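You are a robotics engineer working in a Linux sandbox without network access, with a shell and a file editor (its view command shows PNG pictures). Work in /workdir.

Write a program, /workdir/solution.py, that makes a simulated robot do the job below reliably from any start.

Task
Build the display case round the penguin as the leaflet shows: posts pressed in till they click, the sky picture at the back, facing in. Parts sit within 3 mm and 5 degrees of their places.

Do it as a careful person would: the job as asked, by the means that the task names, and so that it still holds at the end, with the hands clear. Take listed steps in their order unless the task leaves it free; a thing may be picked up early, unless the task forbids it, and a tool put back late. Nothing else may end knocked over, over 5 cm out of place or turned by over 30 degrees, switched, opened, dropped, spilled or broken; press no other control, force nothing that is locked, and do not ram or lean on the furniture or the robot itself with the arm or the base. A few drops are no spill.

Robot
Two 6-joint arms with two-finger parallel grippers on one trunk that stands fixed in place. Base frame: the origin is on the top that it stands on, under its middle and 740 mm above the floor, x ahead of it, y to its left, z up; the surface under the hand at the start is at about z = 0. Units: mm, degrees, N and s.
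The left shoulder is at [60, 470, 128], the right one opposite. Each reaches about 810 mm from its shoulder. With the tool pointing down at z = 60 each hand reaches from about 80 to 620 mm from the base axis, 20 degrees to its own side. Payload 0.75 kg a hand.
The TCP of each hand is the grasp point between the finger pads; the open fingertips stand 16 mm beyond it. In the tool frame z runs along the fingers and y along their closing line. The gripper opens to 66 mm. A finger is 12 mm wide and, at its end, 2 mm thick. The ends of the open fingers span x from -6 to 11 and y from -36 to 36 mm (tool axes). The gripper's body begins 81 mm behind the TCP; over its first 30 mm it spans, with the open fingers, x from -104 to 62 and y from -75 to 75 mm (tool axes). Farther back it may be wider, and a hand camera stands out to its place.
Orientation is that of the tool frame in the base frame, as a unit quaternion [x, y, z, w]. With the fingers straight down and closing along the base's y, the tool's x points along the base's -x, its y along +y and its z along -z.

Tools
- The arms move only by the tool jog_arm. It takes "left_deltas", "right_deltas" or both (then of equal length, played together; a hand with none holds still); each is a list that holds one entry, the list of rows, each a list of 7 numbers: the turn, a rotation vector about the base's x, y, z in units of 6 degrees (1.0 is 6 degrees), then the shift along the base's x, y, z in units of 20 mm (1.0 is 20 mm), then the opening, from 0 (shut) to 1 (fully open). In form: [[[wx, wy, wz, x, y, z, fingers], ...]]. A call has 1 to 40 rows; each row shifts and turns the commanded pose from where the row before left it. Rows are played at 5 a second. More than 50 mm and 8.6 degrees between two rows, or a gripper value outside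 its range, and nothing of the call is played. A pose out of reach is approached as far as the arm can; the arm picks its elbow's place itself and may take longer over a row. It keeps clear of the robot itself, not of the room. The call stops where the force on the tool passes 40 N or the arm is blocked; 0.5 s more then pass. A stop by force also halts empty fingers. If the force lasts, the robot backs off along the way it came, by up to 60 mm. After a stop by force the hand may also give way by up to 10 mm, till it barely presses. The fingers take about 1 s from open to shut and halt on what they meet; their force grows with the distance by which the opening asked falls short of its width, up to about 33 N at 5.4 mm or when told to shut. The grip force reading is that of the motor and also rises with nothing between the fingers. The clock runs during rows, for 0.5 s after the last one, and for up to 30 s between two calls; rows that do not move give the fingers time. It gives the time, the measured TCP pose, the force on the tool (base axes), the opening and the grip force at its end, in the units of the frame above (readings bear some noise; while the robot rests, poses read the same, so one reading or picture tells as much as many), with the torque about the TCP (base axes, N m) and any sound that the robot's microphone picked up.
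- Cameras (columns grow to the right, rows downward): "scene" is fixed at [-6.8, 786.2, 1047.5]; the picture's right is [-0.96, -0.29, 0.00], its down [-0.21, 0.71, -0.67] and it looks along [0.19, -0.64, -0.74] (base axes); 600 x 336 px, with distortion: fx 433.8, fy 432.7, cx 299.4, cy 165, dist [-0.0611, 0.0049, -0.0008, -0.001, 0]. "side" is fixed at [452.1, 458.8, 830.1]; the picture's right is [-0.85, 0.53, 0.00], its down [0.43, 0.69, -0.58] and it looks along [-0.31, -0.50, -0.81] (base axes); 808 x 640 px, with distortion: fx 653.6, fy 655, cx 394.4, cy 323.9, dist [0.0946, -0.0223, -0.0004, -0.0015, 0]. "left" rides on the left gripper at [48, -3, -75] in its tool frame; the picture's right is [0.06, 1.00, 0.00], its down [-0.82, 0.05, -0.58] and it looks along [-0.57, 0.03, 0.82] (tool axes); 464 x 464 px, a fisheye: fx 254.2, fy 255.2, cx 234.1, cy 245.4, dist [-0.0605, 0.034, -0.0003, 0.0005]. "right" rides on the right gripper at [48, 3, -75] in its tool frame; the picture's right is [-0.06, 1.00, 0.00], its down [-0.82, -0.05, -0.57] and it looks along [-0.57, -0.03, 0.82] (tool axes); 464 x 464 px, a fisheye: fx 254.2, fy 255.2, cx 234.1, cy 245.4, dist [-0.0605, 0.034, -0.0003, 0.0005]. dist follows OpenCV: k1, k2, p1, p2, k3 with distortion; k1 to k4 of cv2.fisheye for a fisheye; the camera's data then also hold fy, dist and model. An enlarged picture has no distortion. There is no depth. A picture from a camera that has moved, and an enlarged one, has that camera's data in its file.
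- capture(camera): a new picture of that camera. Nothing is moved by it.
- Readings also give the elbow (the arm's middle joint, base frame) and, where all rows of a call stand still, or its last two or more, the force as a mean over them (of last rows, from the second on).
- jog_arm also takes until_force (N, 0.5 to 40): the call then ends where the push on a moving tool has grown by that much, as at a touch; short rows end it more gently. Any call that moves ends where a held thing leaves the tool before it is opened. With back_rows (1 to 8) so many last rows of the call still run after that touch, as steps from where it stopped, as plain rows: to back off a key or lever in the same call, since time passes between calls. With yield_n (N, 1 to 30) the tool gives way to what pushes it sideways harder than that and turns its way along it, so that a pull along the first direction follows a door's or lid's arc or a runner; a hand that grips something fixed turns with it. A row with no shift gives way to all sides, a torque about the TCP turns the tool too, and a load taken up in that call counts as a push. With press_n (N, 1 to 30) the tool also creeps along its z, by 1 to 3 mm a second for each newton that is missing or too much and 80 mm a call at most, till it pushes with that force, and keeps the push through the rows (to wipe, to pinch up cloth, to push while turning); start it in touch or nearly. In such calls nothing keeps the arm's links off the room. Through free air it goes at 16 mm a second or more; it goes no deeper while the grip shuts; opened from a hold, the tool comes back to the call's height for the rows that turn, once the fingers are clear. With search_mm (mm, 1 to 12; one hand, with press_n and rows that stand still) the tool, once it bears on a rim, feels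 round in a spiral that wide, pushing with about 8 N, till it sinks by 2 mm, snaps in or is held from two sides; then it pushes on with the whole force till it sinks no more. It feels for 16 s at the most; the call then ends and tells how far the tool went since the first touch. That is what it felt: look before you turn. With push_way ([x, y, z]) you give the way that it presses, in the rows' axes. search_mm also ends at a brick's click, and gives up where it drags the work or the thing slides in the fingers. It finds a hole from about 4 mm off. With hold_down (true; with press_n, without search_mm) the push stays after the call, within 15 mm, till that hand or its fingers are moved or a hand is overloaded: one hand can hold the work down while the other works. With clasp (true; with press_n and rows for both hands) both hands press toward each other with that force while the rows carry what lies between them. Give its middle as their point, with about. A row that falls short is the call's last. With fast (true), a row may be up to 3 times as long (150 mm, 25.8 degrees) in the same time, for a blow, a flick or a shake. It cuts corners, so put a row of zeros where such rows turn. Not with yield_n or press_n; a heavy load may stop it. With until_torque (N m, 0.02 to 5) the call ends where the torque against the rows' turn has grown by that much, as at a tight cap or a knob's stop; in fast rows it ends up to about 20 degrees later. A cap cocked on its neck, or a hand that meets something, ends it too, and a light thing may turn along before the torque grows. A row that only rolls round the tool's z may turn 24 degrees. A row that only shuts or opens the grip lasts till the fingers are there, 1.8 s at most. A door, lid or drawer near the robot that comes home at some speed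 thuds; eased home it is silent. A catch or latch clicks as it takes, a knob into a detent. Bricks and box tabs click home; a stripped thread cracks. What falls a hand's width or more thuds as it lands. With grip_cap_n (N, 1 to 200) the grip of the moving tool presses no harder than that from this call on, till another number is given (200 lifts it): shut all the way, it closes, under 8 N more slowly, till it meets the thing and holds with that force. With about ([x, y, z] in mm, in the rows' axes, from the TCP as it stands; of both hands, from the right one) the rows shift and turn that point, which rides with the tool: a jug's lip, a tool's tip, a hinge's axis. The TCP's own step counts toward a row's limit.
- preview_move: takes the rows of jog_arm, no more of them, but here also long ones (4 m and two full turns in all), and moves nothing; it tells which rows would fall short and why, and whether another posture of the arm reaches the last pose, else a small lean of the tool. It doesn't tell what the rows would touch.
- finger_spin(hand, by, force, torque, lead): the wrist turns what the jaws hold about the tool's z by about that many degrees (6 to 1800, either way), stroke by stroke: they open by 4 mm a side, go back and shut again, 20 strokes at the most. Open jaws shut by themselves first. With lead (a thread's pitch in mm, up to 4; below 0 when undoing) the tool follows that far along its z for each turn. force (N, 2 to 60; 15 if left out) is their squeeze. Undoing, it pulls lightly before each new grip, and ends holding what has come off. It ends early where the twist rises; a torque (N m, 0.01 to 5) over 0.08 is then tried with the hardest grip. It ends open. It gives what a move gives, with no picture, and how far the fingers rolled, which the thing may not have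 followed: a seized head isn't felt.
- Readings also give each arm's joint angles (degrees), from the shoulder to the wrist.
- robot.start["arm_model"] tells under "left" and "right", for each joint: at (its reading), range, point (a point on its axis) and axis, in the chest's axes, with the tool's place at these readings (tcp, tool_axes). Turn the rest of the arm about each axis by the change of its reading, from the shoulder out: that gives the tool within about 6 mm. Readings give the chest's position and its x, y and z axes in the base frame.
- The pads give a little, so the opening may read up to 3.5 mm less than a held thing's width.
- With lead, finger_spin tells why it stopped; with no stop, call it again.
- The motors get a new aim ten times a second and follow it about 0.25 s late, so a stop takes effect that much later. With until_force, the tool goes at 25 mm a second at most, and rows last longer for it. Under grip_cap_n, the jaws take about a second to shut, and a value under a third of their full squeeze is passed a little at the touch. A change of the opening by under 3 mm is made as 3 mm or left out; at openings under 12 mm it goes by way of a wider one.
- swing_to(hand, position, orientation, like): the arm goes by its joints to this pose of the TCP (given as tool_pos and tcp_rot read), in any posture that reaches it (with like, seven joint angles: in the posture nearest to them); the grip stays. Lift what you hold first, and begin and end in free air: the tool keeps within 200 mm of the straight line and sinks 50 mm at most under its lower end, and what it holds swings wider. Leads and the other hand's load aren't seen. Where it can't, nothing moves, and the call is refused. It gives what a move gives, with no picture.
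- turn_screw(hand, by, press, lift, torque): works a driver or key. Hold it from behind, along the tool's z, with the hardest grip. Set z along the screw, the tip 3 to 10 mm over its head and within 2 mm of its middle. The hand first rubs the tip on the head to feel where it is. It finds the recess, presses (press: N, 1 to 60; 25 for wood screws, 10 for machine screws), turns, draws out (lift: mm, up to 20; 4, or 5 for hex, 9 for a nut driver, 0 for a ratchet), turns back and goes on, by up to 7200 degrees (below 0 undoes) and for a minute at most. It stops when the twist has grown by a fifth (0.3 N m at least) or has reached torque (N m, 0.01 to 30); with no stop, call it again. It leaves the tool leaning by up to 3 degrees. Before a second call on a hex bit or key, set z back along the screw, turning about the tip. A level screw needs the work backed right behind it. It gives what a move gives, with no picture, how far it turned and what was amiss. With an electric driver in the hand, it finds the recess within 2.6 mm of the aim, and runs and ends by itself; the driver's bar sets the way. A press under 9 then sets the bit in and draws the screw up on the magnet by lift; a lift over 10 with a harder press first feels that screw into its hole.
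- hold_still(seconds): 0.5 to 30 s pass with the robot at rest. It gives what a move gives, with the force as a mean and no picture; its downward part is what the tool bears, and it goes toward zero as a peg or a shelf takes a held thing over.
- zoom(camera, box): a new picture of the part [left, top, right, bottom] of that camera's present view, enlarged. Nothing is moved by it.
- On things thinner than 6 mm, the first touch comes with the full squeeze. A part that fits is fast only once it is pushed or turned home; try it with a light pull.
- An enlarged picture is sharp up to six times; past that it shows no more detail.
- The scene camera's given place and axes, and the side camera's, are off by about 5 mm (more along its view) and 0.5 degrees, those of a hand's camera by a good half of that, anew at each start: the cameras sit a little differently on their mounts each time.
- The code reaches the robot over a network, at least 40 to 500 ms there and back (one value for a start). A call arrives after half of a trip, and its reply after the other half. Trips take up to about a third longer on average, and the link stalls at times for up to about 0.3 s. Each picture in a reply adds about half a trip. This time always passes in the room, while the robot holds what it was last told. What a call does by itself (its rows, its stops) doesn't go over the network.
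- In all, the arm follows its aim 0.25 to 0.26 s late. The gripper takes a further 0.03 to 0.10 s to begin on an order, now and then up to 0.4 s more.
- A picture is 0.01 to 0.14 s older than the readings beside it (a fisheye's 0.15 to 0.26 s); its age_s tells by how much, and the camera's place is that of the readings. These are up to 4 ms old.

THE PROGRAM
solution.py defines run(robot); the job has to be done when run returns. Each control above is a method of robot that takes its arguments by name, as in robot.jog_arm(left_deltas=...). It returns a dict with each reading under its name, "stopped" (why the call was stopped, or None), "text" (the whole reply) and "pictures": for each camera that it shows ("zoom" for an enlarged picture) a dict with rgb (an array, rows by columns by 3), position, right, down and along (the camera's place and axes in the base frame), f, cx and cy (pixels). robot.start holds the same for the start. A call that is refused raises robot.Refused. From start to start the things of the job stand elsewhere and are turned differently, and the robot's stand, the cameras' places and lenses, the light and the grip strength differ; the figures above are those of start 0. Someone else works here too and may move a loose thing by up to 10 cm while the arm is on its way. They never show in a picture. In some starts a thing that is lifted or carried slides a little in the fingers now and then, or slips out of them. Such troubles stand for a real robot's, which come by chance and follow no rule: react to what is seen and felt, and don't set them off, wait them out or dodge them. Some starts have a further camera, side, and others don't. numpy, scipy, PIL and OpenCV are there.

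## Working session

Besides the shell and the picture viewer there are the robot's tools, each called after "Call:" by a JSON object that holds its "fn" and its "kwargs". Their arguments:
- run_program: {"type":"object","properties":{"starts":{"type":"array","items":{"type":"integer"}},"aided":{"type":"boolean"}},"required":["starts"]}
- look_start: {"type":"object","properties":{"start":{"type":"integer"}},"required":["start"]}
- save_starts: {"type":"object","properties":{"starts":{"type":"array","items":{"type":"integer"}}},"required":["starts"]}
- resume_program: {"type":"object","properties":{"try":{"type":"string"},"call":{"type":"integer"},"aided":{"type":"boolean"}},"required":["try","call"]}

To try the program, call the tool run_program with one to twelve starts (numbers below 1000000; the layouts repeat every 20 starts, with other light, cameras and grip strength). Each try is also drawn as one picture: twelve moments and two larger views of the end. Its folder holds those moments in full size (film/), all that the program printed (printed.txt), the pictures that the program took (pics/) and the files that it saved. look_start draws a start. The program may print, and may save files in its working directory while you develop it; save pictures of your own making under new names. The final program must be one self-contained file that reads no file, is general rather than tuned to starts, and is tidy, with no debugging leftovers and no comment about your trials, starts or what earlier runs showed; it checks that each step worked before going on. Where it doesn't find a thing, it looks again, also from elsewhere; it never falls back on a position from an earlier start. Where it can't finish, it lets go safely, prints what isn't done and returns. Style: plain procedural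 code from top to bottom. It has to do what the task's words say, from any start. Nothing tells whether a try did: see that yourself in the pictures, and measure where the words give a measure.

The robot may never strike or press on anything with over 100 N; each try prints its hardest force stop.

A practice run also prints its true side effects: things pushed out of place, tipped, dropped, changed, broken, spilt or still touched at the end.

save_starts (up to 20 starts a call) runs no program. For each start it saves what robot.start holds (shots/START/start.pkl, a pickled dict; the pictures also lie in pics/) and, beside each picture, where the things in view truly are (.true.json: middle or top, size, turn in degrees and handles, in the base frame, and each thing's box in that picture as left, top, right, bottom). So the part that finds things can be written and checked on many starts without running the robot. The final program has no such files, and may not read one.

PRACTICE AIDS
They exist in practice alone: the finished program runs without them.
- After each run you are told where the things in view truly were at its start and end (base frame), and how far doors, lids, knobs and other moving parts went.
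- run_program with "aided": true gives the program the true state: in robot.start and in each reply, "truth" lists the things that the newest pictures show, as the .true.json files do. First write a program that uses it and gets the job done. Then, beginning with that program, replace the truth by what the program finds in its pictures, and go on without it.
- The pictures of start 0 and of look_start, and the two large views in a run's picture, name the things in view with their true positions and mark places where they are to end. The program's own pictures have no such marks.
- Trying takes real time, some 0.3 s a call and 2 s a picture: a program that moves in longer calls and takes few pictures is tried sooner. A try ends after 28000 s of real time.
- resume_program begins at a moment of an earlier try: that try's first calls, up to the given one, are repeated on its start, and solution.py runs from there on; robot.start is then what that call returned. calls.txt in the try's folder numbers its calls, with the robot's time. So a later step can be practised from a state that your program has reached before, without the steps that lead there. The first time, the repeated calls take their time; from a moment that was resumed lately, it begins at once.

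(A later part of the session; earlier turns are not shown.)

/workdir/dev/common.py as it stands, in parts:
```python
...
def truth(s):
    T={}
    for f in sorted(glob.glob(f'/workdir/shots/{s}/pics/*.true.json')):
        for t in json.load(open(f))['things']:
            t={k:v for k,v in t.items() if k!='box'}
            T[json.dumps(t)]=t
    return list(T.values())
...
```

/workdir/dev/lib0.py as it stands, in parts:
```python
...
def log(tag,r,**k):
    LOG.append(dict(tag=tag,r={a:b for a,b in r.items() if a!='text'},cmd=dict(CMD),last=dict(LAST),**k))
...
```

```bash
cd /workdir/runs; cat 008*/printed.txt 009*/printed.txt 010*/printed.txt
```

```text
left [80, 235, 200] delta [-0.04  0.28  0.22  0.29  0.51 -0.22] bias [-0.35  0.7  -0.61  0.23  1.52  0.02] rep [ 0.07  0.07  0.17  0.26 -0.2  -0.28]
left [52, -52, 190] delta [-0.05  0.77  0.48  0.46  0.29 -0.29] bias [-0.45  0.97 -0.34  0.98  1.17 -0.73] rep [-0.03 -0.07  0.32  0.05 -0.26 -0.44]
  k 1 rep 1 spread [ 0.07  0.61 -0.09  0.23  0.12  0.07] [-1.5 -0.2  6.9] mean [ 0.05 -0.05  0.22  0.02 -0.16  0.14]
  k 1 rep 2 spread [-0.12  0.26  0.11 -0.22  0.15  0.29] [0.8 1.7 1.4] mean [ 0.05  0.17 -0.36 -0.2   0.3   0.25]
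  k 1.5 rep 1 spread [-0.02  0.44  0.44  0.43 -0.53 -0.6 ] [-0.4  0.   2.7] mean [ 0.01 -0.   -0.23 -0.09  0.06  0.12]
  k 1.5 rep 2 spread [-0.07 -0.1   0.09 -0.03 -0.24 -0.16] [ 1.2  0.1 -1.3] mean [ 0.11  0.11 -0.17 -0.05  0.08  0.21]
  k 2.2 rep 1 spread [ 0.09  0.14 -0.02 -0.14 -0.19 -0.13] [-0.1 -0.5  1.6] mean [ 0.05 -0.09  0.11  0.01 -0.05  0.03]
  k 2.2 rep 2 spread [-0.07  0.55  0.61 -0.21 -0.24 -0.06] [0.2 2.3 1.4] mean [-0.01 -0.06 -0.   -0.05  0.09  0.09]
  kick spread [ 0.14  0.08 -0.12 -0.27 -0.51  0.33] [ 0.7 -1.5  2. ] mean [ 0.05 -0.24  0.26  0.02 -0.07  0.06]
left [-20, 280, 280] delta [0.19 0.2  0.29 0.13 0.35 0.07] bias [-0.47  0.42 -1.06  0.55  1.05 -0.51] rep [ 0.42  0.2  -0.15 -0.02 -0.18  0.4 ]
right [52, 0, 237] delta [-0.01  0.72  0.16  0.31  0.35 -0.05] bias [-0.6   1.11 -1.11  1.24  2.03 -0.75] rep [-0.13 -0.26  0.12 -0.29  0.05  0.23]
  k 1 rep 1 spread [ 0.03  0.72 -0.03  0.22  0.26 -0.24] [-2.1 -1.   6.8] mean [ 0.02 -0.15  0.52  0.04 -0.65  0.05]
  k 1 rep 2 spread [ 0.07  0.04  0.09 -0.15 -0.18  0.05] [ 0.   0.2 -0.2] mean [ 0.06 -0.15  0.27 -0.08 -0.25  0.21]
  k 1.5 rep 1 spread [-0.02  0.54 -0.12  0.2   0.49  0.01] [-1.9 -1.3  5.4] mean [-0.06 -0.04  0.02 -0.08 -0.15 -0.02]
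  k 1.5 rep 2 spread [ 0.03 -0.07  0.02  0.   -0.2  -0.04] [ 0.3  0.6 -0.5] mean [ 0.04  0.06  0.17 -0.14 -0.34  0.25]
  k 2.2 rep 1 spread [-0.11  0.22  0.18  0.03 -0.13 -0.14] [ 0.6 -0.9  1.1] mean [ 0.1  -0.08  0.35 -0.13 -0.46  0.19]
  k 2.2 rep 2 spread [ 0.03 -0.08 -0.32 -0.14  0.39 -0.06] [-0.2 -0.1  0.7] mean [ 0.01  0.07  0.12 -0.07 -0.44  0.23]
  kick spread [ 0.17 -0.   -0.01 -0.32 -0.02  0.16] [-0.6  0.3 -0.3] mean [-0.01  0.07  0.12 -0.06 -0.29 -0.09]
118.32408380508423 206.5
left [80, 235, 200] delta [ 0.08  0.45  0.45  0.36  0.4  -0.1 ] bias [-0.61  0.63 -0.46  0.57  1.52 -0.22] rep [ 0.09  0.13 -0.12  0.07  0.32 -0.07]
left [52, -52, 190] delta [-0.03  0.74  0.3   0.29  0.46 -0.29] bias [-0.41  1.04 -0.21  0.99  0.79 -0.57] rep [ 0.07 -0.2   0.19 -0.26 -0.09 -0.02]
  k 1 rep 1 spread [ 0.07  0.71  0.15  0.31  0.44 -0.25] [-3.   1.   5.9] mean [ 0.08 -0.26  0.3  -0.05 -0.24 -0.22]
  k 1 rep 2 spread [ 0.13 -0.13 -0.2  -0.1   0.11  0.21] [-0.8 -0.9 -0.2] mean [-0.04  0.03  0.11  0.09 -0.2  -0.28]
  k 1.5 rep 1 spread [ 0.21  0.63  0.06 -0.09  0.23  0.17] [-2.8  0.2  5.5] mean [ 0.03 -0.18  0.31  0.16 -0.35 -0.4 ]
  k 1.5 rep 2 spread [ 0.08 -0.11 -0.08  0.34 -0.37 -0.34] [-0.2 -1.9  0.5] mean [ 0.12 -0.    0.23 -0.11 -0.2  -0.15]
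  k 2.2 rep 1 spread [ 0.09  0.06 -0.11 -0.15 -0.18  0.4 ] [ 0.1 -0.8  1.5] mean [ 0.12 -0.18  0.2  -0.21  0.04  0.05]
  k 2.2 rep 2 spread [-0.02  0.08 -0.06  0.14  0.39 -0.12] [-1.   0.5  0.8] mean [ 0.09 -0.14  0.34 -0.1  -0.28  0.06]
  kick spread [ 0.29  0.12  0.09 -0.47 -0.69  0.48] [-0.2 -1.6  1. ] mean [ 0.04 -0.04  0.21 -0.11 -0.24 -0.12]
left [-20, 280, 280] delta [0.22 0.24 0.34 0.1  0.23 0.07] bias [-0.22  0.4  -0.66  0.43  0.35 -0.34] rep [ 0.16 -0.02  0.12 -0.05  0.04  0.26]
right [52, 0, 237] delta [-0.04  0.54 -0.    0.23  0.48 -0.1 ] bias [-0.69  0.85 -0.51  1.28  1.45 -0.71] rep [ 0.13  0.39 -0.64 -0.2   0.43  0.25]
  k 1 rep 1 spread [ 0.05  1.06  0.54  0.36 -0.04 -0.44] [-3.3 -1.8  6.8] mean [ 0.19  0.22 -0.46 -0.18  0.3   0.4 ]
  k 1 rep 2 spread [ 0.13  0.47  0.2  -0.2   0.12  0.09] [-1.8 -1.1  2.6] mean [ 0.16  0.32 -0.6  -0.03  0.25  0.24]
  k 1.5 rep 1 spread [ 0.    0.56  0.06 -0.12 -0.16  0.27] [-0.1 -0.8  4.9] mean [ 0.17  0.17 -0.52 -0.12  0.41  0.4 ]
  k 1.5 rep 2 spread [ 0.07 -0.07 -0.13 -0.01  0.1  -0.15] [-0.5  0.5  0.1] mean [ 0.19  0.18 -0.53 -0.13  0.13  0.32]
  k 2.2 rep 1 spread [-0.01  0.32  0.31  0.11 -0.24 -0.  ] [-0.5 -0.5  1.4] mean [ 0.29  0.19 -0.54 -0.21  0.1   0.35]
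  k 2.2 rep 2 spread [ 0.16  0.09 -0.06  0.01 -0.15  0.16] [-1.   1.1  1.5] mean [ 0.13  0.31 -0.62 -0.04  0.33  0.32]
  kick spread [-0.05  0.43  0.31 -0.33 -0.15  0.35] [ 0.5 -1.8  1.7] mean [ 0.14  0.3  -0.66 -0.03  0.44  0.53]
123.72742819786072 213.4
left [80, 235, 200] delta [0.13 0.64 0.42 0.23 0.12 0.15] bias [-0.5   0.82 -0.84  0.23  2.09  0.06] rep [ 0.2  -0.18  0.31  0.21 -0.41  0.36]
left [52, -52, 190] delta [-0.05  0.55 -0.04  0.31  0.56  0.05] bias [-0.44  1.55 -1.33  0.85  1.66 -0.34] rep [ 0.04  0.46 -0.37  0.13  0.31  0.16]
  k 1 rep 1 spread [ 0.02  0.7  -0.29  0.08  0.43  0.16] [-1.4  0.7  9.3] mean [ 0.03  0.15 -0.5   0.07  0.38  0.2 ]
  k 1 rep 2 spread [ 0.05  0.52  0.45 -0.31  0.06  0.21] [-0.7  1.5  2.2] mean [-0.01 -0.1  -0.19  0.11  0.25  0.06]
  k 1.5 rep 1 spread [ 0.1   0.77 -0.19 -0.12  0.24  0.39] [-1.4  0.4  9.5] mean [ 0.07  0.12 -0.16  0.19  0.16  0.01]
  k 1.5 rep 2 spread [ 0.04  0.16  0.55  0.21 -0.38 -0.26] [-0.8 -0.3 -1.1] mean [ 0.03  0.15 -0.32  0.31  0.31  0.06]
  k 2.2 rep 1 spread [ 0.09  0.26 -1.12 -0.11  0.69  0.24] [-1.  -0.6  9.4] mean [ 0.02  0.2  -0.46  0.05  0.39  0.09]
  k 2.2 rep 2 spread [-0.01 -0.26 -0.59  0.01  0.11  0.35] [ 0.7 -0.9  1. ] mean [-0.02  0.25 -0.37  0.22  0.25  0.  ]
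  kick spread [ 0.07  0.8   0.19 -0.31 -0.33  0.1 ] [0.1 0.3 7.9] mean [ 0.02 -0.16  0.39  0.26 -0.14 -0.13]
left [-20, 280, 280] delta [0.21 0.38 0.29 0.21 0.26 0.16] bias [-0.67  0.36 -0.67  0.98  0.69 -0.72] rep [ 0.36  0.11 -0.11 -0.07  0.01  0.7 ]
right [52, 0, 237] delta [ 0.01  0.62  0.09  0.27  0.42 -0.07] bias [-0.59  0.91 -0.31  0.97  1.33 -0.26] rep [-0.06  0.44 -0.84  0.27  0.68 -0.5 ]
  k 1 rep 1 spread [ 0.03  0.95  0.27  0.14 -0.04 -0.02] [-2.2 -1.2  7.1] mean [ 0.06  0.19 -0.29  0.01  0.18 -0.21]
  k 1 rep 2 spread [ 0.09  0.39  0.27 -0.02  0.08  0.06] [-1.9 -0.7  1.7] mean [ 0.06  0.19 -0.13  0.09  0.04 -0.26]
  k 1.5 rep 1 spread [-0.01  0.68  0.14 -0.2  -0.22  0.1 ] [-0.1 -1.2  5.2] mean [ 0.07  0.02  0.02 -0.01 -0.18 -0.24]
  k 1.5 rep 2 spread [-0.07  0.14  0.2   0.47  0.33 -0.02] [-1.9 -0.6  0.3] mean [-0.02  0.03  0.18  0.   -0.28 -0.19]
  k 2.2 rep 1 spread [ 0.05  0.36  0.42  0.05 -0.18 -0.1 ] [-1.3 -0.6  0.8] mean [ 0.03 -0.01  0.22  0.16 -0.34 -0.43]
  k 2.2 rep 2 spread [-0.06 -0.31 -0.28  0.14  0.01 -0.09] [ 1.1  0.9 -0.8] mean [ 0.01 -0.03  0.21  0.07 -0.19 -0.26]
  kick spread [ 0.06  0.23  0.14 -0.53 -0.12  0.25] [ 0.3 -1.1  0.5] mean [-0.01  0.02  0.23  0.02 -0.31 -0.28]
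124.9151782989502 213.7cat: '009*/printed.txt': No such file or directory
cat: '010*/printed.txt': No such file or directory
```

```bash
cd /workdir; ls; ls dev runs; wc -l dev/*.py; cat dev/lib0.py dev/v0.py dev/kin.py
```

```text
dev
pics
runs
shots
solution.py
start0
dev:
common.py
kin.py
lib0.py
m_left.png
m_right.png
m_scene.png
m_side.png
mont.py
poses006.pkl
poses007.pkl
poses6.pkl
t.png
t1.py
t2.py
t3.py
t4.py
t5.py
t6.py
v0.py
v1.py
v2.py

runs:
002_start4
003_start4
004_start4
005_start4
006_start4
007_start15
008_start15
008_start4
008_start7
   10 dev/common.py
   22 dev/kin.py
   31 dev/lib0.py
   11 dev/mont.py
   14 dev/t1.py
   15 dev/t2.py
   22 dev/t3.py
   13 dev/t4.py
   13 dev/t5.py
   19 dev/t6.py
   41 dev/v0.py
   74 dev/v1.py
   92 dev/v2.py
  377 total
import numpy as np, cv2, pickle, time
from scipy.spatial.transform import Rotation as Rot
np.set_printoptions(precision=2,suppress=True,linewidth=160)
def pose(r,h):
    return Rot.from_quat(r[h+'_tcp_rot']).as_matrix(), np.array(r[h+'_tool_pos'],float)
def rows_to(R0,p0,R1,p1,g,step=25,turn=6,n=1):
    w=np.degrees(Rot.from_matrix(R1@R0.T).as_rotvec()); d=p1-p0
    n=int(max(n,np.ceil(np.linalg.norm(d)/step),np.ceil(np.linalg.norm(w)/turn)))
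    return [[*map(float,w/n/6),*map(float,d/n/20),g]]*n
def toolR(head,tilt):
    # head: direction (deg) the camera looks; tilt: lean of fingers toward it
    return (Rot.from_euler('z',head,degrees=True)*Rot.from_euler('y',180-tilt,degrees=True)).as_matrix()
def save(n,r,k='zoom'):
    p=r['pictures'][k]
    cv2.imwrite(n+'.png',p['rgb'][:,:,::-1])
LOG=[]
CMD={}
LAST={}
def init(robot):
    for h in ('left','right'): CMD[h]=pose(robot.start,h)
def log(tag,r,**k):
    LOG.append(dict(tag=tag,r={a:b for a,b in r.items() if a!='text'},cmd=dict(CMD),last=dict(LAST),**k))
def dump(): pickle.dump(LOG,open('log.pkl','wb'))
def go(robot,h,R,p,g=1,pad=2,**k):
    p=np.array(p,float)
    rows=rows_to(*CMD[h],R,p,g,**k)+[[0,0,0,0,0,0,g]]*pad
    for i in range(0,len(rows),40):
        r=robot.jog_arm(**{h+'_deltas':[rows[i:i+40]]})
        if r['stopped']: print('STOP',r['stopped'])
    CMD[h]=(R,p); LAST.update({a:b for a,b in r.items() if a!='pictures'})
    return r
import numpy as np, cv2, pickle
from scipy.spatial.transform import Rotation as Rot
np.set_printoptions(precision=2,suppress=True,linewidth=170)
def camT(p):
    T=np.eye(4); T[:3,:3]=Rot.from_matrix(np.c_[p['right'],p['down'],p['along']]).as_matrix(); T[:3,3]=p['position']; return T
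def inv(T):
    I=np.eye(4); I[:3,:3]=T[:3,:3].T; I[:3,3]=-T[:3,:3].T@T[:3,3]; return I
def tf(T,X): return X@T[:3,:3].T+T[:3,3]
def proj(p,X):
    if p.get('model')=='fisheye':
        r=np.hypot(X[...,0],X[...,1])+1e-9; th=np.arctan2(r,X[...,2]); k=p['dist']; t2=th*th
        s=th*(1+t2*(k[0]+t2*(k[1]+t2*(k[2]+t2*k[3]))))/r
    else: s=1/np.maximum(X[...,2],1e-3)
    return np.stack([X[...,0]*s*p['f']+p['cx'],X[...,1]*s*p.get('fy',p['f'])+p['cy']],-1)
def unproj(p,uv):
    m=np.stack([(uv[...,0]-p['cx'])/p['f'],(uv[...,1]-p['cy'])/p.get('fy',p['f'])],-1)
    if p.get('model')=='fisheye':
        r=np.linalg.norm(m,axis=-1)+1e-9; th=r.copy(); k=p['dist']
        for _ in range(8):
            t2=th*th; th=r/(1+t2*(k[0]+t2*(k[1]+t2*(k[2]+t2*k[3]))))
        return np.concatenate([m*(np.sin(th)/r)[...,None],np.cos(th)[...,None]],-1)
    d=np.concatenate([m,np.ones(m.shape[:-1]+(1,))],-1); return d/np.linalg.norm(d,axis=-1,keepdims=True)
def rectify(p,T,z,x0,x1,y0,y1,s=1.,img=None):
    x,y=np.meshgrid(np.arange(x0,x1,s),np.arange(y0,y1,s),indexing='ij')
    uv=proj(p,tf(inv(T),np.stack([x,y,np.full_like(x,z,dtype=float)],-1))).astype(np.float32)
    return cv2.remap(p['rgb'] if img is None else img,uv[...,0],uv[...,1],cv2.INTER_CUBIC)
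def manhattan(p,T):
    g=np.log(p['rgb'].astype(np.float32).mean(2)+10)
    gx=cv2.Scharr(g,-1,1,0)/32; gy=cv2.Scharr(g,-1,0,1)/32
    a,b,c=[cv2.GaussianBlur(m,(0,0),1.2) for m in (gx*gx,gy*gy,gx*gy)]
    coh=np.hypot(a-b,2*c); ang=.5*np.arctan2(2*c,a-b)
    rgb=p['rgb'].astype(float); blue=(rgb[...,2]>rgb[...,0]*1.15)&(rgb.sum(2)>150)
    ok=(coh>.8*(a+b))&(coh>1e-4)&(cv2.dilate(blue.astype(np.uint8),np.ones((5,5)))>0)
    v,u=np.nonzero(ok); uv=np.c_[u,v].astype(float); t=np.c_[-np.sin(ang[ok]),np.cos(ang[ok])]
    n=np.cross(unproj(p,uv),unproj(p,uv+t*.5)); n/=np.linalg.norm(n,axis=1)[:,None]
    R=T[:3,:3].copy()
    for s in (.15,.1,.07,.05,.04,.03,.03,.03,.03,.03):
        m=n@R.T; k=np.abs(m[:,:2]).argmin(1); r=m[np.arange(len(m)),k]; J=np.cross(m,np.eye(3)[k])
        w=1/(1+(r/s)**2)**2
        R=Rot.from_rotvec(-np.linalg.solve(J.T@(J*w[:,None]),J.T@(w*r))).as_matrix()@R
    T=T.copy(); T[:3,:3]=R; return T
from v0 import *
JJ=[0,1,3,4,5,6]
def arm(start,h):
    m=start['arm_model'][h]; T=np.eye(4); T[:3,:3]=Rot.from_matrix(np.array(m['tool_axes']).T).as_matrix(); T[:3,3]=np.array(m['tcp'])+[0,0,128]
    a=np.array(m['axis'])[JJ]; a/=np.linalg.norm(a,axis=1)[:,None]
    return dict(q0=np.radians(m['at'])[JJ],a=a,p=np.array(m['point'])[JJ]+[0,0,128],T=T)
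def fk(A,q):
    M=np.eye(4); ax=[];pt=[]
    for j in range(6):
        ax.append(M[:3,:3]@A['a'][j]); pt.append(tf(M,A['p'][j]))
        E=np.eye(4); E[:3,:3]=Rot.from_rotvec(A['a'][j]*(q[j]-A['q0'][j])).as_matrix(); E[:3,3]=A['p'][j]-E[:3,:3]@A['p'][j]; M=M@E
    T=M@A['T']; ax=np.array(ax); pt=np.array(pt)
    return T,np.r_[ax.T,np.cross(ax,T[:3,3]-pt).T],ax,pt
def dif(A,B): return np.r_[Rot.from_matrix(A[:3,:3]@B[:3,:3].T).as_rotvec(),A[:3,3]-B[:3,3]]
def ik(A,T,q):
    q=q.copy()
    for _ in range(20):
        F,J,_,_=fk(A,q); q+=np.clip(np.linalg.solve(J,dif(T,F)),-.3,.3)
    return q
def toolT(r,h):
    T=np.eye(4); T[:3,:3]=Rot.from_quat(r[h+'_tcp_rot']).as_matrix(); T[:3,3]=r[h+'_tool_pos']; return T
DEG=np.array([57.296]*3+[1]*3)
```

```bash
cd /workdir; cat dev/v1.py dev/v2.py dev/common.py dev/mont.py dev/t6.py
```

```text
from v0 import *
from scipy.ndimage import gaussian_filter1d
BOXES=np.array([[-66,-66,9,66,66,27],[-28,-32,27,26,32,99],[62,95,9,98,320,25],[-100,-262,9,110,-168,31],[93,-264,9,97,-166,122],[71,116,9,89,299,140]],float)
def hidden(P,eye,boxes,shrink=-1):
    d=eye-P; d=np.where(np.abs(d)<1e-6,1e-6,d)
    a=(boxes[:,None,:3]+shrink-P)/d; b=(boxes[:,None,3:]-shrink-P)/d
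    lo=np.minimum(a,b).max(2); hi=np.maximum(a,b).min(2)
    return ((hi>np.maximum(lo,0))&(lo<1)).any(0)
def samp(img,uv):
    sh=uv.shape[:-1]; m=uv.reshape(sh[0],-1,2).astype(np.float32)
    out=[cv2.remap(img,m[i:i+30000,:,0],m[i:i+30000,:,1],cv2.INTER_LINEAR,borderValue=0) for i in range(0,len(m),30000)]
    return np.concatenate(out).reshape(sh+img.shape[2:])
def blueness(p):
    f=p['rgb'].astype(np.float32); return (f[...,2]-f[...,0])/(f[...,2]+f[...,0]+10), f.max(2)
def coarse(p,T,rng=(48,48,12),step=(4,4,6)):
    b,v=blueness(p); cls=np.clip((b-.04)/.08,-1,1)*(v>50); cls=cv2.GaussianBlur(cls,(0,0),1)
    pts=[];w=[]
    for (x0,y0,x1,y1,z,s) in [(-130,-340,170,340,9,1),(-66,-66,66,66,27,-1),(-66,-66,66,66,9,-1),(62,95,98,320,24,-1),(62,95,98,320,9,-1)]:
        for d in (-8,-3,3,8):
            xs=np.arange(x0-d,x1+d,10); ys=np.arange(y0-d,y1+d,10)
            q=[(x,y,z) for x in xs for y in (y0-d,y1+d)]+[(x,y,z) for y in ys for x in (x0-d,x1+d)]
            pts+=q; w+=[s if d<0 else -s]*len(q)
    P=np.array(pts,float); w=np.array(w,float)
    ok=(w<0)|~hidden(P,T[:3,3],BOXES); P=P[ok]; w=w[ok]
    w=w/np.linalg.norm(P-T[:3,3],axis=1)
    g=np.stack(np.meshgrid(*[np.arange(-r,r+.1,s) for r,s in zip(rng,step)]),-1).reshape(-1,3)
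    X=(P[None]-T[:3,3]-g[:,None])@T[:3,:3]
    sc=samp(cls,proj(p,X))@w
    T=T.copy(); T[:3,3]+=g[sc.argmax()]; return T
gx,gy=np.meshgrid(np.arange(-120,161,10.),np.arange(-330,331,10.),indexing='ij')
G=np.stack([gx,gy,gx*0+9],-1)
GP=np.r_[(G[:-1]+[5,0,0]).reshape(-1,3),(G[:,:-1]+[0,5,0]).reshape(-1,3)]
GD=np.r_[np.tile([1.,0,0],(G[:-1].size//3,1)),np.tile([0,1.,0],(G[:,:-1].size//3,1))]
RES=[]
def gridfit(p,T,iters=5,verbose=False):
    img=p['rgb'].astype(np.float32); T=T.copy()
    ok=~hidden(GP,T[:3,3],BOXES,-2); P=GP[ok]; D=GD[ok]; N=np.cross([0,0,1],D)
    for it in range(iters):
        Ti=inv(T); uv=proj(p,tf(Ti,P)); 
        tt=proj(p,tf(Ti,P+D))-uv; nn=np.c_[-tt[:,1],tt[:,0]]; nn/=np.linalg.norm(nn,axis=1)[:,None]
        sc=((proj(p,tf(Ti,P+N))-uv)*nn).sum(1)
        ok=(np.abs(sc)>.55)&(uv>4).all(1)&(uv<460).all(1)&(tf(Ti,P)[:,2]>5)
        s=np.arange(-5,5.01,.25); k=np.linspace(-3,3,7)
        Q=P[ok,None,None]+N[ok,None,None]*s[None,:,None,None]+D[ok,None,None]*k[None,None,:,None]
        pr=samp(img,proj(p,tf(Ti,Q))).mean(2)
        blue=((pr[...,2]-pr[...,0])/(pr[...,2]+pr[...,0]+10)).min(1)>.04
        g=np.log(pr[...,:2].mean(2)+10); r=-gaussian_filter1d(g,3.2,axis=1,order=2,mode='nearest')
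        j=r[:,3:-3].argmax(1)+3; i=np.arange(len(j)); a,b,c=r[i,j-1],r[i,j],r[i,j+1]
        off=s[j]+.25*np.clip(.5*(a-c)/(a-2*b+c-1e-9),-1,1)
        good=blue&(b>3e-4)&(pr.max((1,2))>45)
        res=(off*sc[ok])[good]; P1=P[ok][good]; n1=nn[ok][good]; uv1=uv[ok][good]
        J=np.zeros((len(P1),6))
        for q in range(6):
            d=np.zeros(6); d[q]=1e-4 if q<3 else 1e-2
            J[:,q]=((proj(p,tf(inv(upd(T,d)),P1))-uv1)*n1).sum(1)/d[q]
        x=np.zeros(6); m=np.abs(sc[ok][good])
        for sg in ([2,1.5,1,1,.6] if it<2 else [.6,.4,.3,.3]):
            e=res-J@x; w=1/(1+(e/m/sg)**2)**2
            H=J.T@(J*w[:,None]); x=np.linalg.solve(H+np.diag([1,1,1,1e-4,1e-4,1e-4]),J.T@(w*res))
        T=upd(T,x)
    e=res-J@x; inl=np.abs(e/m)<.5; s2=np.sqrt(np.mean(e[inl]**2))
    RES.append((P1,D[ok][good],e/sc[ok][good],m,uv1,n1,e))
    return T,dict(n=len(e),inl=round(float(inl.mean()),2),rms=round(float(s2),3),sd=np.sqrt(np.diag(np.linalg.inv(H)))*s2*[57.3,57.3,57.3,1,1,1])
def upd(T,x):
    T=T.copy(); T[:3,:3]=Rot.from_rotvec(x[:3]).as_matrix()@T[:3,:3]; T[:3,3]+=x[3:]; return T
def draw(p,T,lines,scale=2):
    im=cv2.resize(p['rgb'][:,:,::-1],None,fx=scale,fy=scale,interpolation=cv2.INTER_CUBIC).copy()
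    for A,B in lines:
        Q=np.linspace(A,B,max(2,int(np.linalg.norm(np.subtract(A,B))/3))); X=tf(inv(T),Q); uv=(proj(p,X)[X[:,2]>5]+.5)*scale-.5
        for q in uv:
            if np.abs(q).max()<5000: cv2.circle(im,tuple(int(v) for v in np.round(q*8)),6,(0,255,0),-1,cv2.LINE_AA,3)
    return im
def rect(x0,y0,x1,y1,z):
    c=[(x0,y0,z),(x1,y0,z),(x1,y1,z),(x0,y1,z)]; return [(c[i],c[(i+1)%4]) for i in range(4)]
from kin import *
from scipy.ndimage import gaussian_filter1d
from v1 import hidden,samp,draw,rect
def frame(p=(0,0,0),w=(0,0,0)):
    T=np.eye(4); T[:3,:3]=Rot.from_rotvec(w).as_matrix(); T[:3,3]=p; return T
def nudge(x,pivot):
    return frame(pivot+x[3:],x[:3])@frame(-np.asarray(pivot))
def pieces(A,B,out,step):
    A,B=np.array(A,float),np.array(B,float); n=max(1,int(round(np.linalg.norm(B-A)/step)))
    t=(np.arange(n)[:,None]+.5)/n
    return np.stack([A+t*(B-A),np.tile((B-A)/n*.4,(n,1)),np.tile(out,(n,1))],1)
def outline(box,eye,step=8,rnd=0.):
    lo,hi=np.array(box[:3],float),np.array(box[3:],float); out=[np.zeros((0,3,3))]
    for k in range(3):
        i,j=(k+1)%3,(k+2)%3
        for si in (-1,1):
            for sj in (-1,1):
                A=lo.copy(); A[i]=hi[i] if si>0 else lo[i]; A[j]=hi[j] if sj>0 else lo[j]
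                d=eye-A
                if (d[i]*si>0)==(d[j]*sj>0): continue
                n=np.zeros(3); n[i]=si*abs(d[j]); n[j]=sj*abs(d[i]); n/=np.linalg.norm(n)
                A[i]-=si*rnd; A[j]-=sj*rnd; A+=n*rnd; B=A.copy(); B[k]=hi[k]
                out.append(pieces(A,B,n,step))
    return np.concatenate(out)
def observe(view,T,E,kind,reach):
    C=inv(view['T'])@T; X=tf(C,E[:,0]); uv=proj(view,X)
    ok=(X[:,2]>.3*np.linalg.norm(X,axis=1))&(uv>3).all(1)&(uv<460).all(1)
    E,X,uv=E[ok],X[ok],uv[ok]
    if not len(E): return np.zeros((0,3)),np.zeros((0,3)),np.zeros(0),np.zeros(0),np.zeros(0),np.zeros((0,2))
    G=np.stack([(proj(view,X+C[:3,k]*.01)-uv)*100 for k in range(3)],2)
    t=np.einsum('nij,nj->ni',G,E[:,1]); n=np.c_[-t[:,1],t[:,0]]; n/=np.linalg.norm(n,axis=1)[:,None]+1e-9
    g=np.einsum('ni,nij->nj',n,G); s=(g*E[:,2]).sum(1); n*=np.sign(s)[:,None]; g*=np.sign(s)[:,None]; s=np.abs(s)
    h=np.maximum(s*reach/12,.25) if kind!='line' else s*reach/12
    k=np.arange(-16,17.)
    Q=uv[:,None,None]+n[:,None,None]*(h[:,None]*k)[:,:,None,None]+t[:,None,None]*np.linspace(-1,1,7)[None,None,:,None]
    pr=samp(view['img'],Q).mean(2); mean=pr.mean((1,2))+10
    blue=(pr[...,2]-pr[...,0])/(pr[...,2]+pr[...,0]+10)
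    if kind=='line':
        r=-gaussian_filter1d(pr[...,:2].mean(2),2.2,axis=1,order=2,mode='nearest')/mean[:,None]*12
        r*=((blue[:,6:-6].min(1)>.03)&(s>.55))[:,None]; need=.008
    else:
        d=gaussian_filter1d(pr,2,axis=1,order=1,mode='nearest')/mean[:,None,None]*5
        if kind=='blue': r=d[...,2]-d[...,0]; need=.06
        elif kind=='dark': r=d.mean(2); need=.06
        elif kind=='light': r=-d.mean(2); need=.04
        else: r=np.linalg.norm(d,axis=2); need=.03
    lit=cv2.erode(pr.max(2),np.ones((1,9)))>view['black']
    peak=(r[:,1:-1]>r[:,:-2])&(r[:,1:-1]>=r[:,2:])&(r[:,1:-1]>need)&lit[:,1:-1]
    sc=np.where(peak,r[:,1:-1]*np.exp(-.5*(k[1:-1]/9)**2),0); j=sc.argmax(1)+1; i=np.arange(len(j))
    a,b,c=r[i,j-1],r[i,j],r[i,j+1]; off=(k[j]+.5*(a-c)/(a-2*b+c-1e-12))*h
    off[sc.max(1)<=0]=np.nan
    return tf(T,E[:,0]),g@T[:3,:3].T,off,s,lit[:,16]&(blue[:,6:-6].min(1)>.03)&(s>.55) if kind=='line' else lit[:,16],np.c_[uv,n]
def fit(T,views,model,pivot,sd,reaches,T0=None,show=None):
    T0=T if T0 is None else T0; W=np.diag(1/np.repeat(sd,3)**2 if len(sd)==2 else 1/np.array(sd)**2)
    for reach in reaches:
        obs=[(kind,observe(v,T,E,kind,min(reach,4.5) if kind=='line' else reach),vi) for vi,v in enumerate(views) for kind,E in model(tf(inv(T),v['T'][:3,3]),reach)]
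        obs=[o for o in obs if len(o[1][0])]
        X,g,off,s,vis=[np.concatenate([o[1][k] for o in obs]) for k in range(5)]
        line=np.concatenate([np.full(len(o[1][0]),o[0]=='line') for o in obs])
        ok=~np.isnan(off); J=np.c_[np.cross(X-pivot,g),g][ok]; r=off[ok]
        base=np.hypot(np.where(line,.2,.45),np.where(line,.12,.15)*s)[ok]
        D=T@inv(T0); x0=np.r_[Rot.from_matrix(D[:3,:3]).as_rotvec(),tf(D,pivot)-pivot]; x=np.zeros(6)
        for f in (1,.6,.35,.2,.12,.12):
            sg=np.hypot(base,f*reach*s[ok]*.5); w=1/(1+((r-J@x)/sg/2)**2)**2/sg**2
            H=J.T@(J*w[:,None])+W; x=np.linalg.solve(H,J.T@(w*r)-W@x0)
        T=nudge(x,pivot)@T
    e=np.full(len(off),np.inf); e[ok]=(r-J@x)/base; inl=np.abs(e)<2.5
    if show is not None: show.extend(obs)
    return T,dict(nl=int((inl&line).sum()),fl=round(float((inl&line).sum()/max(1,(vis&line).sum())),2),ne=int((inl&~line).sum()),fe=round(float((inl&~line).sum()/max(1,(vis&~line).sum())),2),sd=np.sqrt(np.diag(np.linalg.inv(H)))*DEG)
def mkview(p,T=None):
    v=dict(p); v['img']=p['rgb'].astype(np.float32); v['T']=camT(p) if T is None else T; v['black']=40; return v
gx,gy=np.meshgrid(np.arange(-120,161,10.),np.arange(-330,331,10.),indexing='ij')
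G=np.stack([gx,gy,gx*0+9],-1)
GRID=np.concatenate([np.stack(np.broadcast_arrays(P.reshape(-1,3),np.array(D,float),np.array(N,float)),1) for P,D,N in [(G[:-1]+[5,0,0],[3,0,0],[0,1,0]),(G[:,:-1]+[0,5,0],[0,3,0],[1,0,0])]])
PL=[-66,-66,9,66,66,27]; RK=[62,100,9,98,315,23]
SOLID=np.array([PL,RK]+[[x+a,-258,9,x+b,-172,31] for x in (-85,-25,35,95) for a,b in [(-12,12)]],float)
OCC=np.r_[SOLID,[[-28,-32,27,26,32,99],[93,-264,9,97,-166,122],[-85,-250,9,95,-238,13],[-85,-192,9,95,-180,13]],[[72,y-8,9,88,y+8,140] for y in (125,180,235,290)]]
def board(eye,reach):
    E=np.concatenate([pieces(A,B,n,8) for (A,B),n in zip(rect(-130,-340,170,340,9),[(0,1,0),(-1,0,0),(0,-1,0),(1,0,0)])]+[outline(b,eye) for b in SOLID[:2]])
    out=[('blue',E[~hidden(E[:,0]+E[:,2]*1.5,eye,OCC,0)])]
    if reach<5: out.append(('line',GRID[~hidden(GRID[:,0],eye,OCC,-2)]))
    return out
def paint(v,obs,vi=0,scale=2):
    im=cv2.resize(v['rgb'][:,:,::-1],None,fx=scale,fy=scale,interpolation=cv2.INTER_CUBIC).copy()
    for kind,o,k in obs:
        if k!=vi: continue
        for q,off in zip(o[5],o[2]):
            a=(q[:2]+.5)*scale-.5
            if np.isnan(off): cv2.circle(im,tuple(int(x) for x in a*8),8,(0,0,255),-1,cv2.LINE_AA,3)
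            else:
                cv2.line(im,tuple(int(x) for x in a*8),tuple(int(x) for x in (a+q[2:]*off*scale)*8),(0,255,255),1,cv2.LINE_AA,3); cv2.circle(im,tuple(int(x) for x in a*8),8,(0,255,0),-1,cv2.LINE_AA,3)
    return im
import json,glob,pickle,numpy as np
def truth(s):
    T={}
    for f in sorted(glob.glob(f'/workdir/shots/{s}/pics/*.true.json')):
        for t in json.load(open(f))['things']:
            t={k:v for k,v in t.items() if k!='box'}
            T[json.dumps(t)]=t
    return list(T.values())
def start(s):
    return pickle.load(open(f'/workdir/shots/{s}/start.pkl','rb'))
import sys,pickle,cv2,numpy as np
L=pickle.load(open(sys.argv[1]+'/log.pkl','rb'))
sel=sys.argv[2] if len(sys.argv)>2 else 'all'
ims=[]
for i,e in enumerate(L):
    for k,p in e['r'].get('pictures',{}).items():
        if sel=='zoom' and k!='zoom' or sel=='full' and k=='zoom': continue
        im=cv2.resize(p['rgb'][:,:,::-1],(464,464)).copy(); cv2.putText(im,f"{i} {e['tag']}",(5,25),0,0.8,(0,0,255),2); ims.append(im)
if len(sys.argv)>3: ims=ims[int(sys.argv[3]):int(sys.argv[4])]
while len(ims)%4: ims.append(ims[0]*0)
cv2.imwrite('/workdir/dev/t.png',np.vstack([np.hstack(ims[i:i+4]) for i in range(0,len(ims),4)]))
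from v2 import *
from common import start
import time,sys
for run,st in (('006_start4',4),('007_start15',15)):
    S=start(st); L=pickle.load(open(f'/workdir/runs/{run}/log.pkl','rb')); out={}
    for i,e in enumerate(L):
        h=e['hand']
        if h not in e['r']['pictures']: continue
        vs=[mkview(e['r']['pictures'][h])]; j=i+1
        while j<len(L) and 'zoom' in L[j]['r']['pictures']: vs.append(mkview(L[j]['r']['pictures']['zoom'])); j+=1
        t=time.time(); B=frame([275,0,0]); pv=vs[0]['T'][:3,3]
        B,info=fit(B,vs[:1],board,pv,(.06,6),(30,20,10,5,3,2))
        B2,info2=fit(B,vs,board,pv,(.06,6),(3,2))
        for k,v in enumerate(vs): out[i+k]=inv(B2)@v['T']
        A=arm(S,h); q=np.radians(e['last'][h+'_joint angles'])[JJ]; M=inv(toolT(S,h))@camT(S['pictures'][h])
        Tr=vs[0]['T']@inv(M); Tt=frame([275,0,0])@inv(B)@Tr; C=np.eye(4); C[:3,:3],C[:3,3]=e['cmd'][h]
        q1=ik(A,Tr,q); q2=ik(A,Tt,q); qc=ik(A,C,q)
        print(f"{e['tag']:6}",'read-cmd',np.degrees(q1-qc),(Tr-C)[:3,3].round(1),'true-read',np.degrees(q2-q1),(Tt-Tr)[:3,3].round(1),info['nl'],info['fl'],info['fe'])
    pickle.dump(out,open(f'poses{run[:3]}.pkl','wb'))
```

View /workdir/start0/pics/000_side.png

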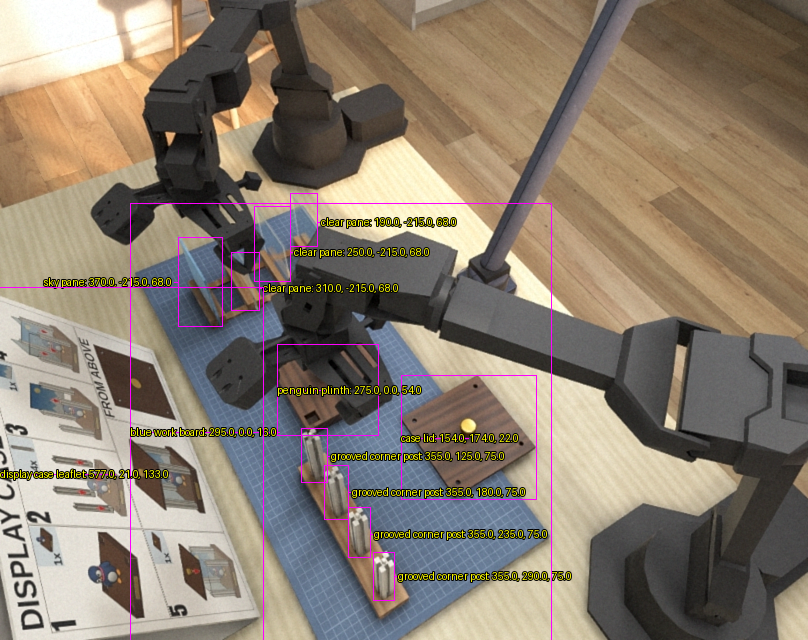

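```bash
cd /workdir; python3 dev/mont.py runs/007_start15 all 0 16; python3 - <<'E'
import sys; sys.path.insert(0,'dev')
from common import *
for t in truth(0): print(t)
L=pickle.load(open('runs/007_start15/log.pkl','rb'))
print([(i,e['tag']) for i,e in enumerate(L)])
L=pickle.load(open('runs/006_start4/log.pkl','rb'))
print([(i,e['tag']) for i,e in enumerate(L)])
E
```

```text
{'name': 'sky pane', 'centre': [370.0, -215.0, 68.0], 'size': [96.0, 3.0, 109.0], 'yaw': -90.0, 'tilt': 0, 'foot_top_z': [13.0, 122.0]}
{'name': 'clear pane', 'centre': [310.0, -215.0, 68.0], 'size': [96.0, 3.0, 109.0], 'yaw': -90.0, 'tilt': 0, 'foot_top_z': [13.0, 122.0]}
{'name': 'clear pane', 'centre': [250.0, -215.0, 68.0], 'size': [96.0, 3.0, 109.0], 'yaw': -90.0, 'tilt': 0, 'foot_top_z': [13.0, 122.0]}
{'name': 'clear pane', 'centre': [190.0, -215.0, 68.0], 'size': [96.0, 3.0, 109.0], 'yaw': -90.0, 'tilt': 0, 'foot_top_z': [13.0, 122.0]}
{'name': 'case lid', 'centre': [154.0, 174.0, 22.0], 'size': [132.0, 132.0, 26.0], 'yaw': 0.0, 'tilt': 0, 'foot_top_z': [9.0, 35.0]}
{'name': 'grooved corner post', 'centre': [355.0, 290.0, 75.0], 'size': [16.0, 16.0, 131.0], 'yaw': -90.0, 'tilt': 0, 'foot_top_z': [9.0, 140.0]}
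{'name': 'grooved corner post', 'centre': [355.0, 235.0, 75.0], 'size': [16.0, 16.0, 131.0], 'yaw': -90.0, 'tilt': 0, 'foot_top_z': [9.0, 140.0]}
{'name': 'grooved corner post', 'centre': [355.0, 180.0, 75.0], 'size': [16.0, 16.0, 131.0], 'yaw': -90.0, 'tilt': 0, 'foot_top_z': [9.0, 140.0]}
{'name': 'grooved corner post', 'centre': [355.0, 125.0, 75.0], 'size': [16.0, 16.0, 131.0], 'yaw': -90.0, 'tilt': 0, 'foot_top_z': [9.0, 140.0]}
{'name': 'penguin plinth', 'centre': [275.0, 0.0, 54.0], 'size': [132.0, 132.0, 89.0], 'yaw': -90.0, 'tilt': 0, 'foot_top_z': [9.0, 98.0]}
{'name': 'blue work board', 'centre': [295.0, 0.0, 16.0], 'size': [680.0, 300.0, 31.0], 'yaw': -90.0, 'tilt': 0, 'foot_top_z': [0.0, 31.0]}
{'name': 'display case leaflet', 'centre': [577.0, 21.0, 133.0], 'size': [420.0, 193.0, 265.0], 'yaw': -92.0, 'tilt': 0, 'foot_top_z': [0.0, 265.0]}
[(0, 'from0'), (1, 'dith0'), (2, 'from1'), (3, 'dith1'), (4, 'from2'), (5, 'dith2'), (6, 'from3'), (7, 'dith3'), (8, 'from4'), (9, 'dith4'), (10, 'from5'), (11, 'dith5'), (12, 'j01'), (13, 'j0-1'), (14, 'j11'), (15, 'j1-1'), (16, 'j21'), (17, 'j2-1'), (18, 'j31'), (19, 'j3-1'), (20, 'j41'), (21, 'j4-1'), (22, 'j51'), (23, 'j5-1'), (24, 'e'), (25, 'ez'), (26, 'ez'), (27, 'e2'), (28, 'e2z'), (29, 'e2z'), (30, 'e3'), (31, 'e3z'), (32, 'e3z'), (33, 'e3z'), (34, 'e4'), (35, 'e4z'), (36, 'e4z'), (37, 'e5'), (38, 'e5z'), (39, 'e5z'), (40, 'e5z'), (41, 'k'), (42, 'kz'), (43, 'm'), (44, 'mz'), (45, 'm2'), (46, 'm2z')]
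[(0, 'a'), (1, 'b'), (2, 'bz'), (3, 'bz'), (4, 'c'), (5, 'cz'), (6, 'cz'), (7, 'd'), (8, 'dz'), (9, 'dz'), (10, 'e'), (11, 'ez'), (12, 'f'), (13, 'fz'), (14, 'g'), (15, 'gz'), (16, 'h'), (17, 'hz'), (18, 'i'), (19, 'j'), (20, 'jz'), (21, 'k'), (22, 'l'), (23, 'lz'), (24, 'm'), (25, 'mz'), (26, 'n'), (27, 'nz'), (28, 'o'), (29, 'oz'), (30, 'p'), (31, 'q')]
```

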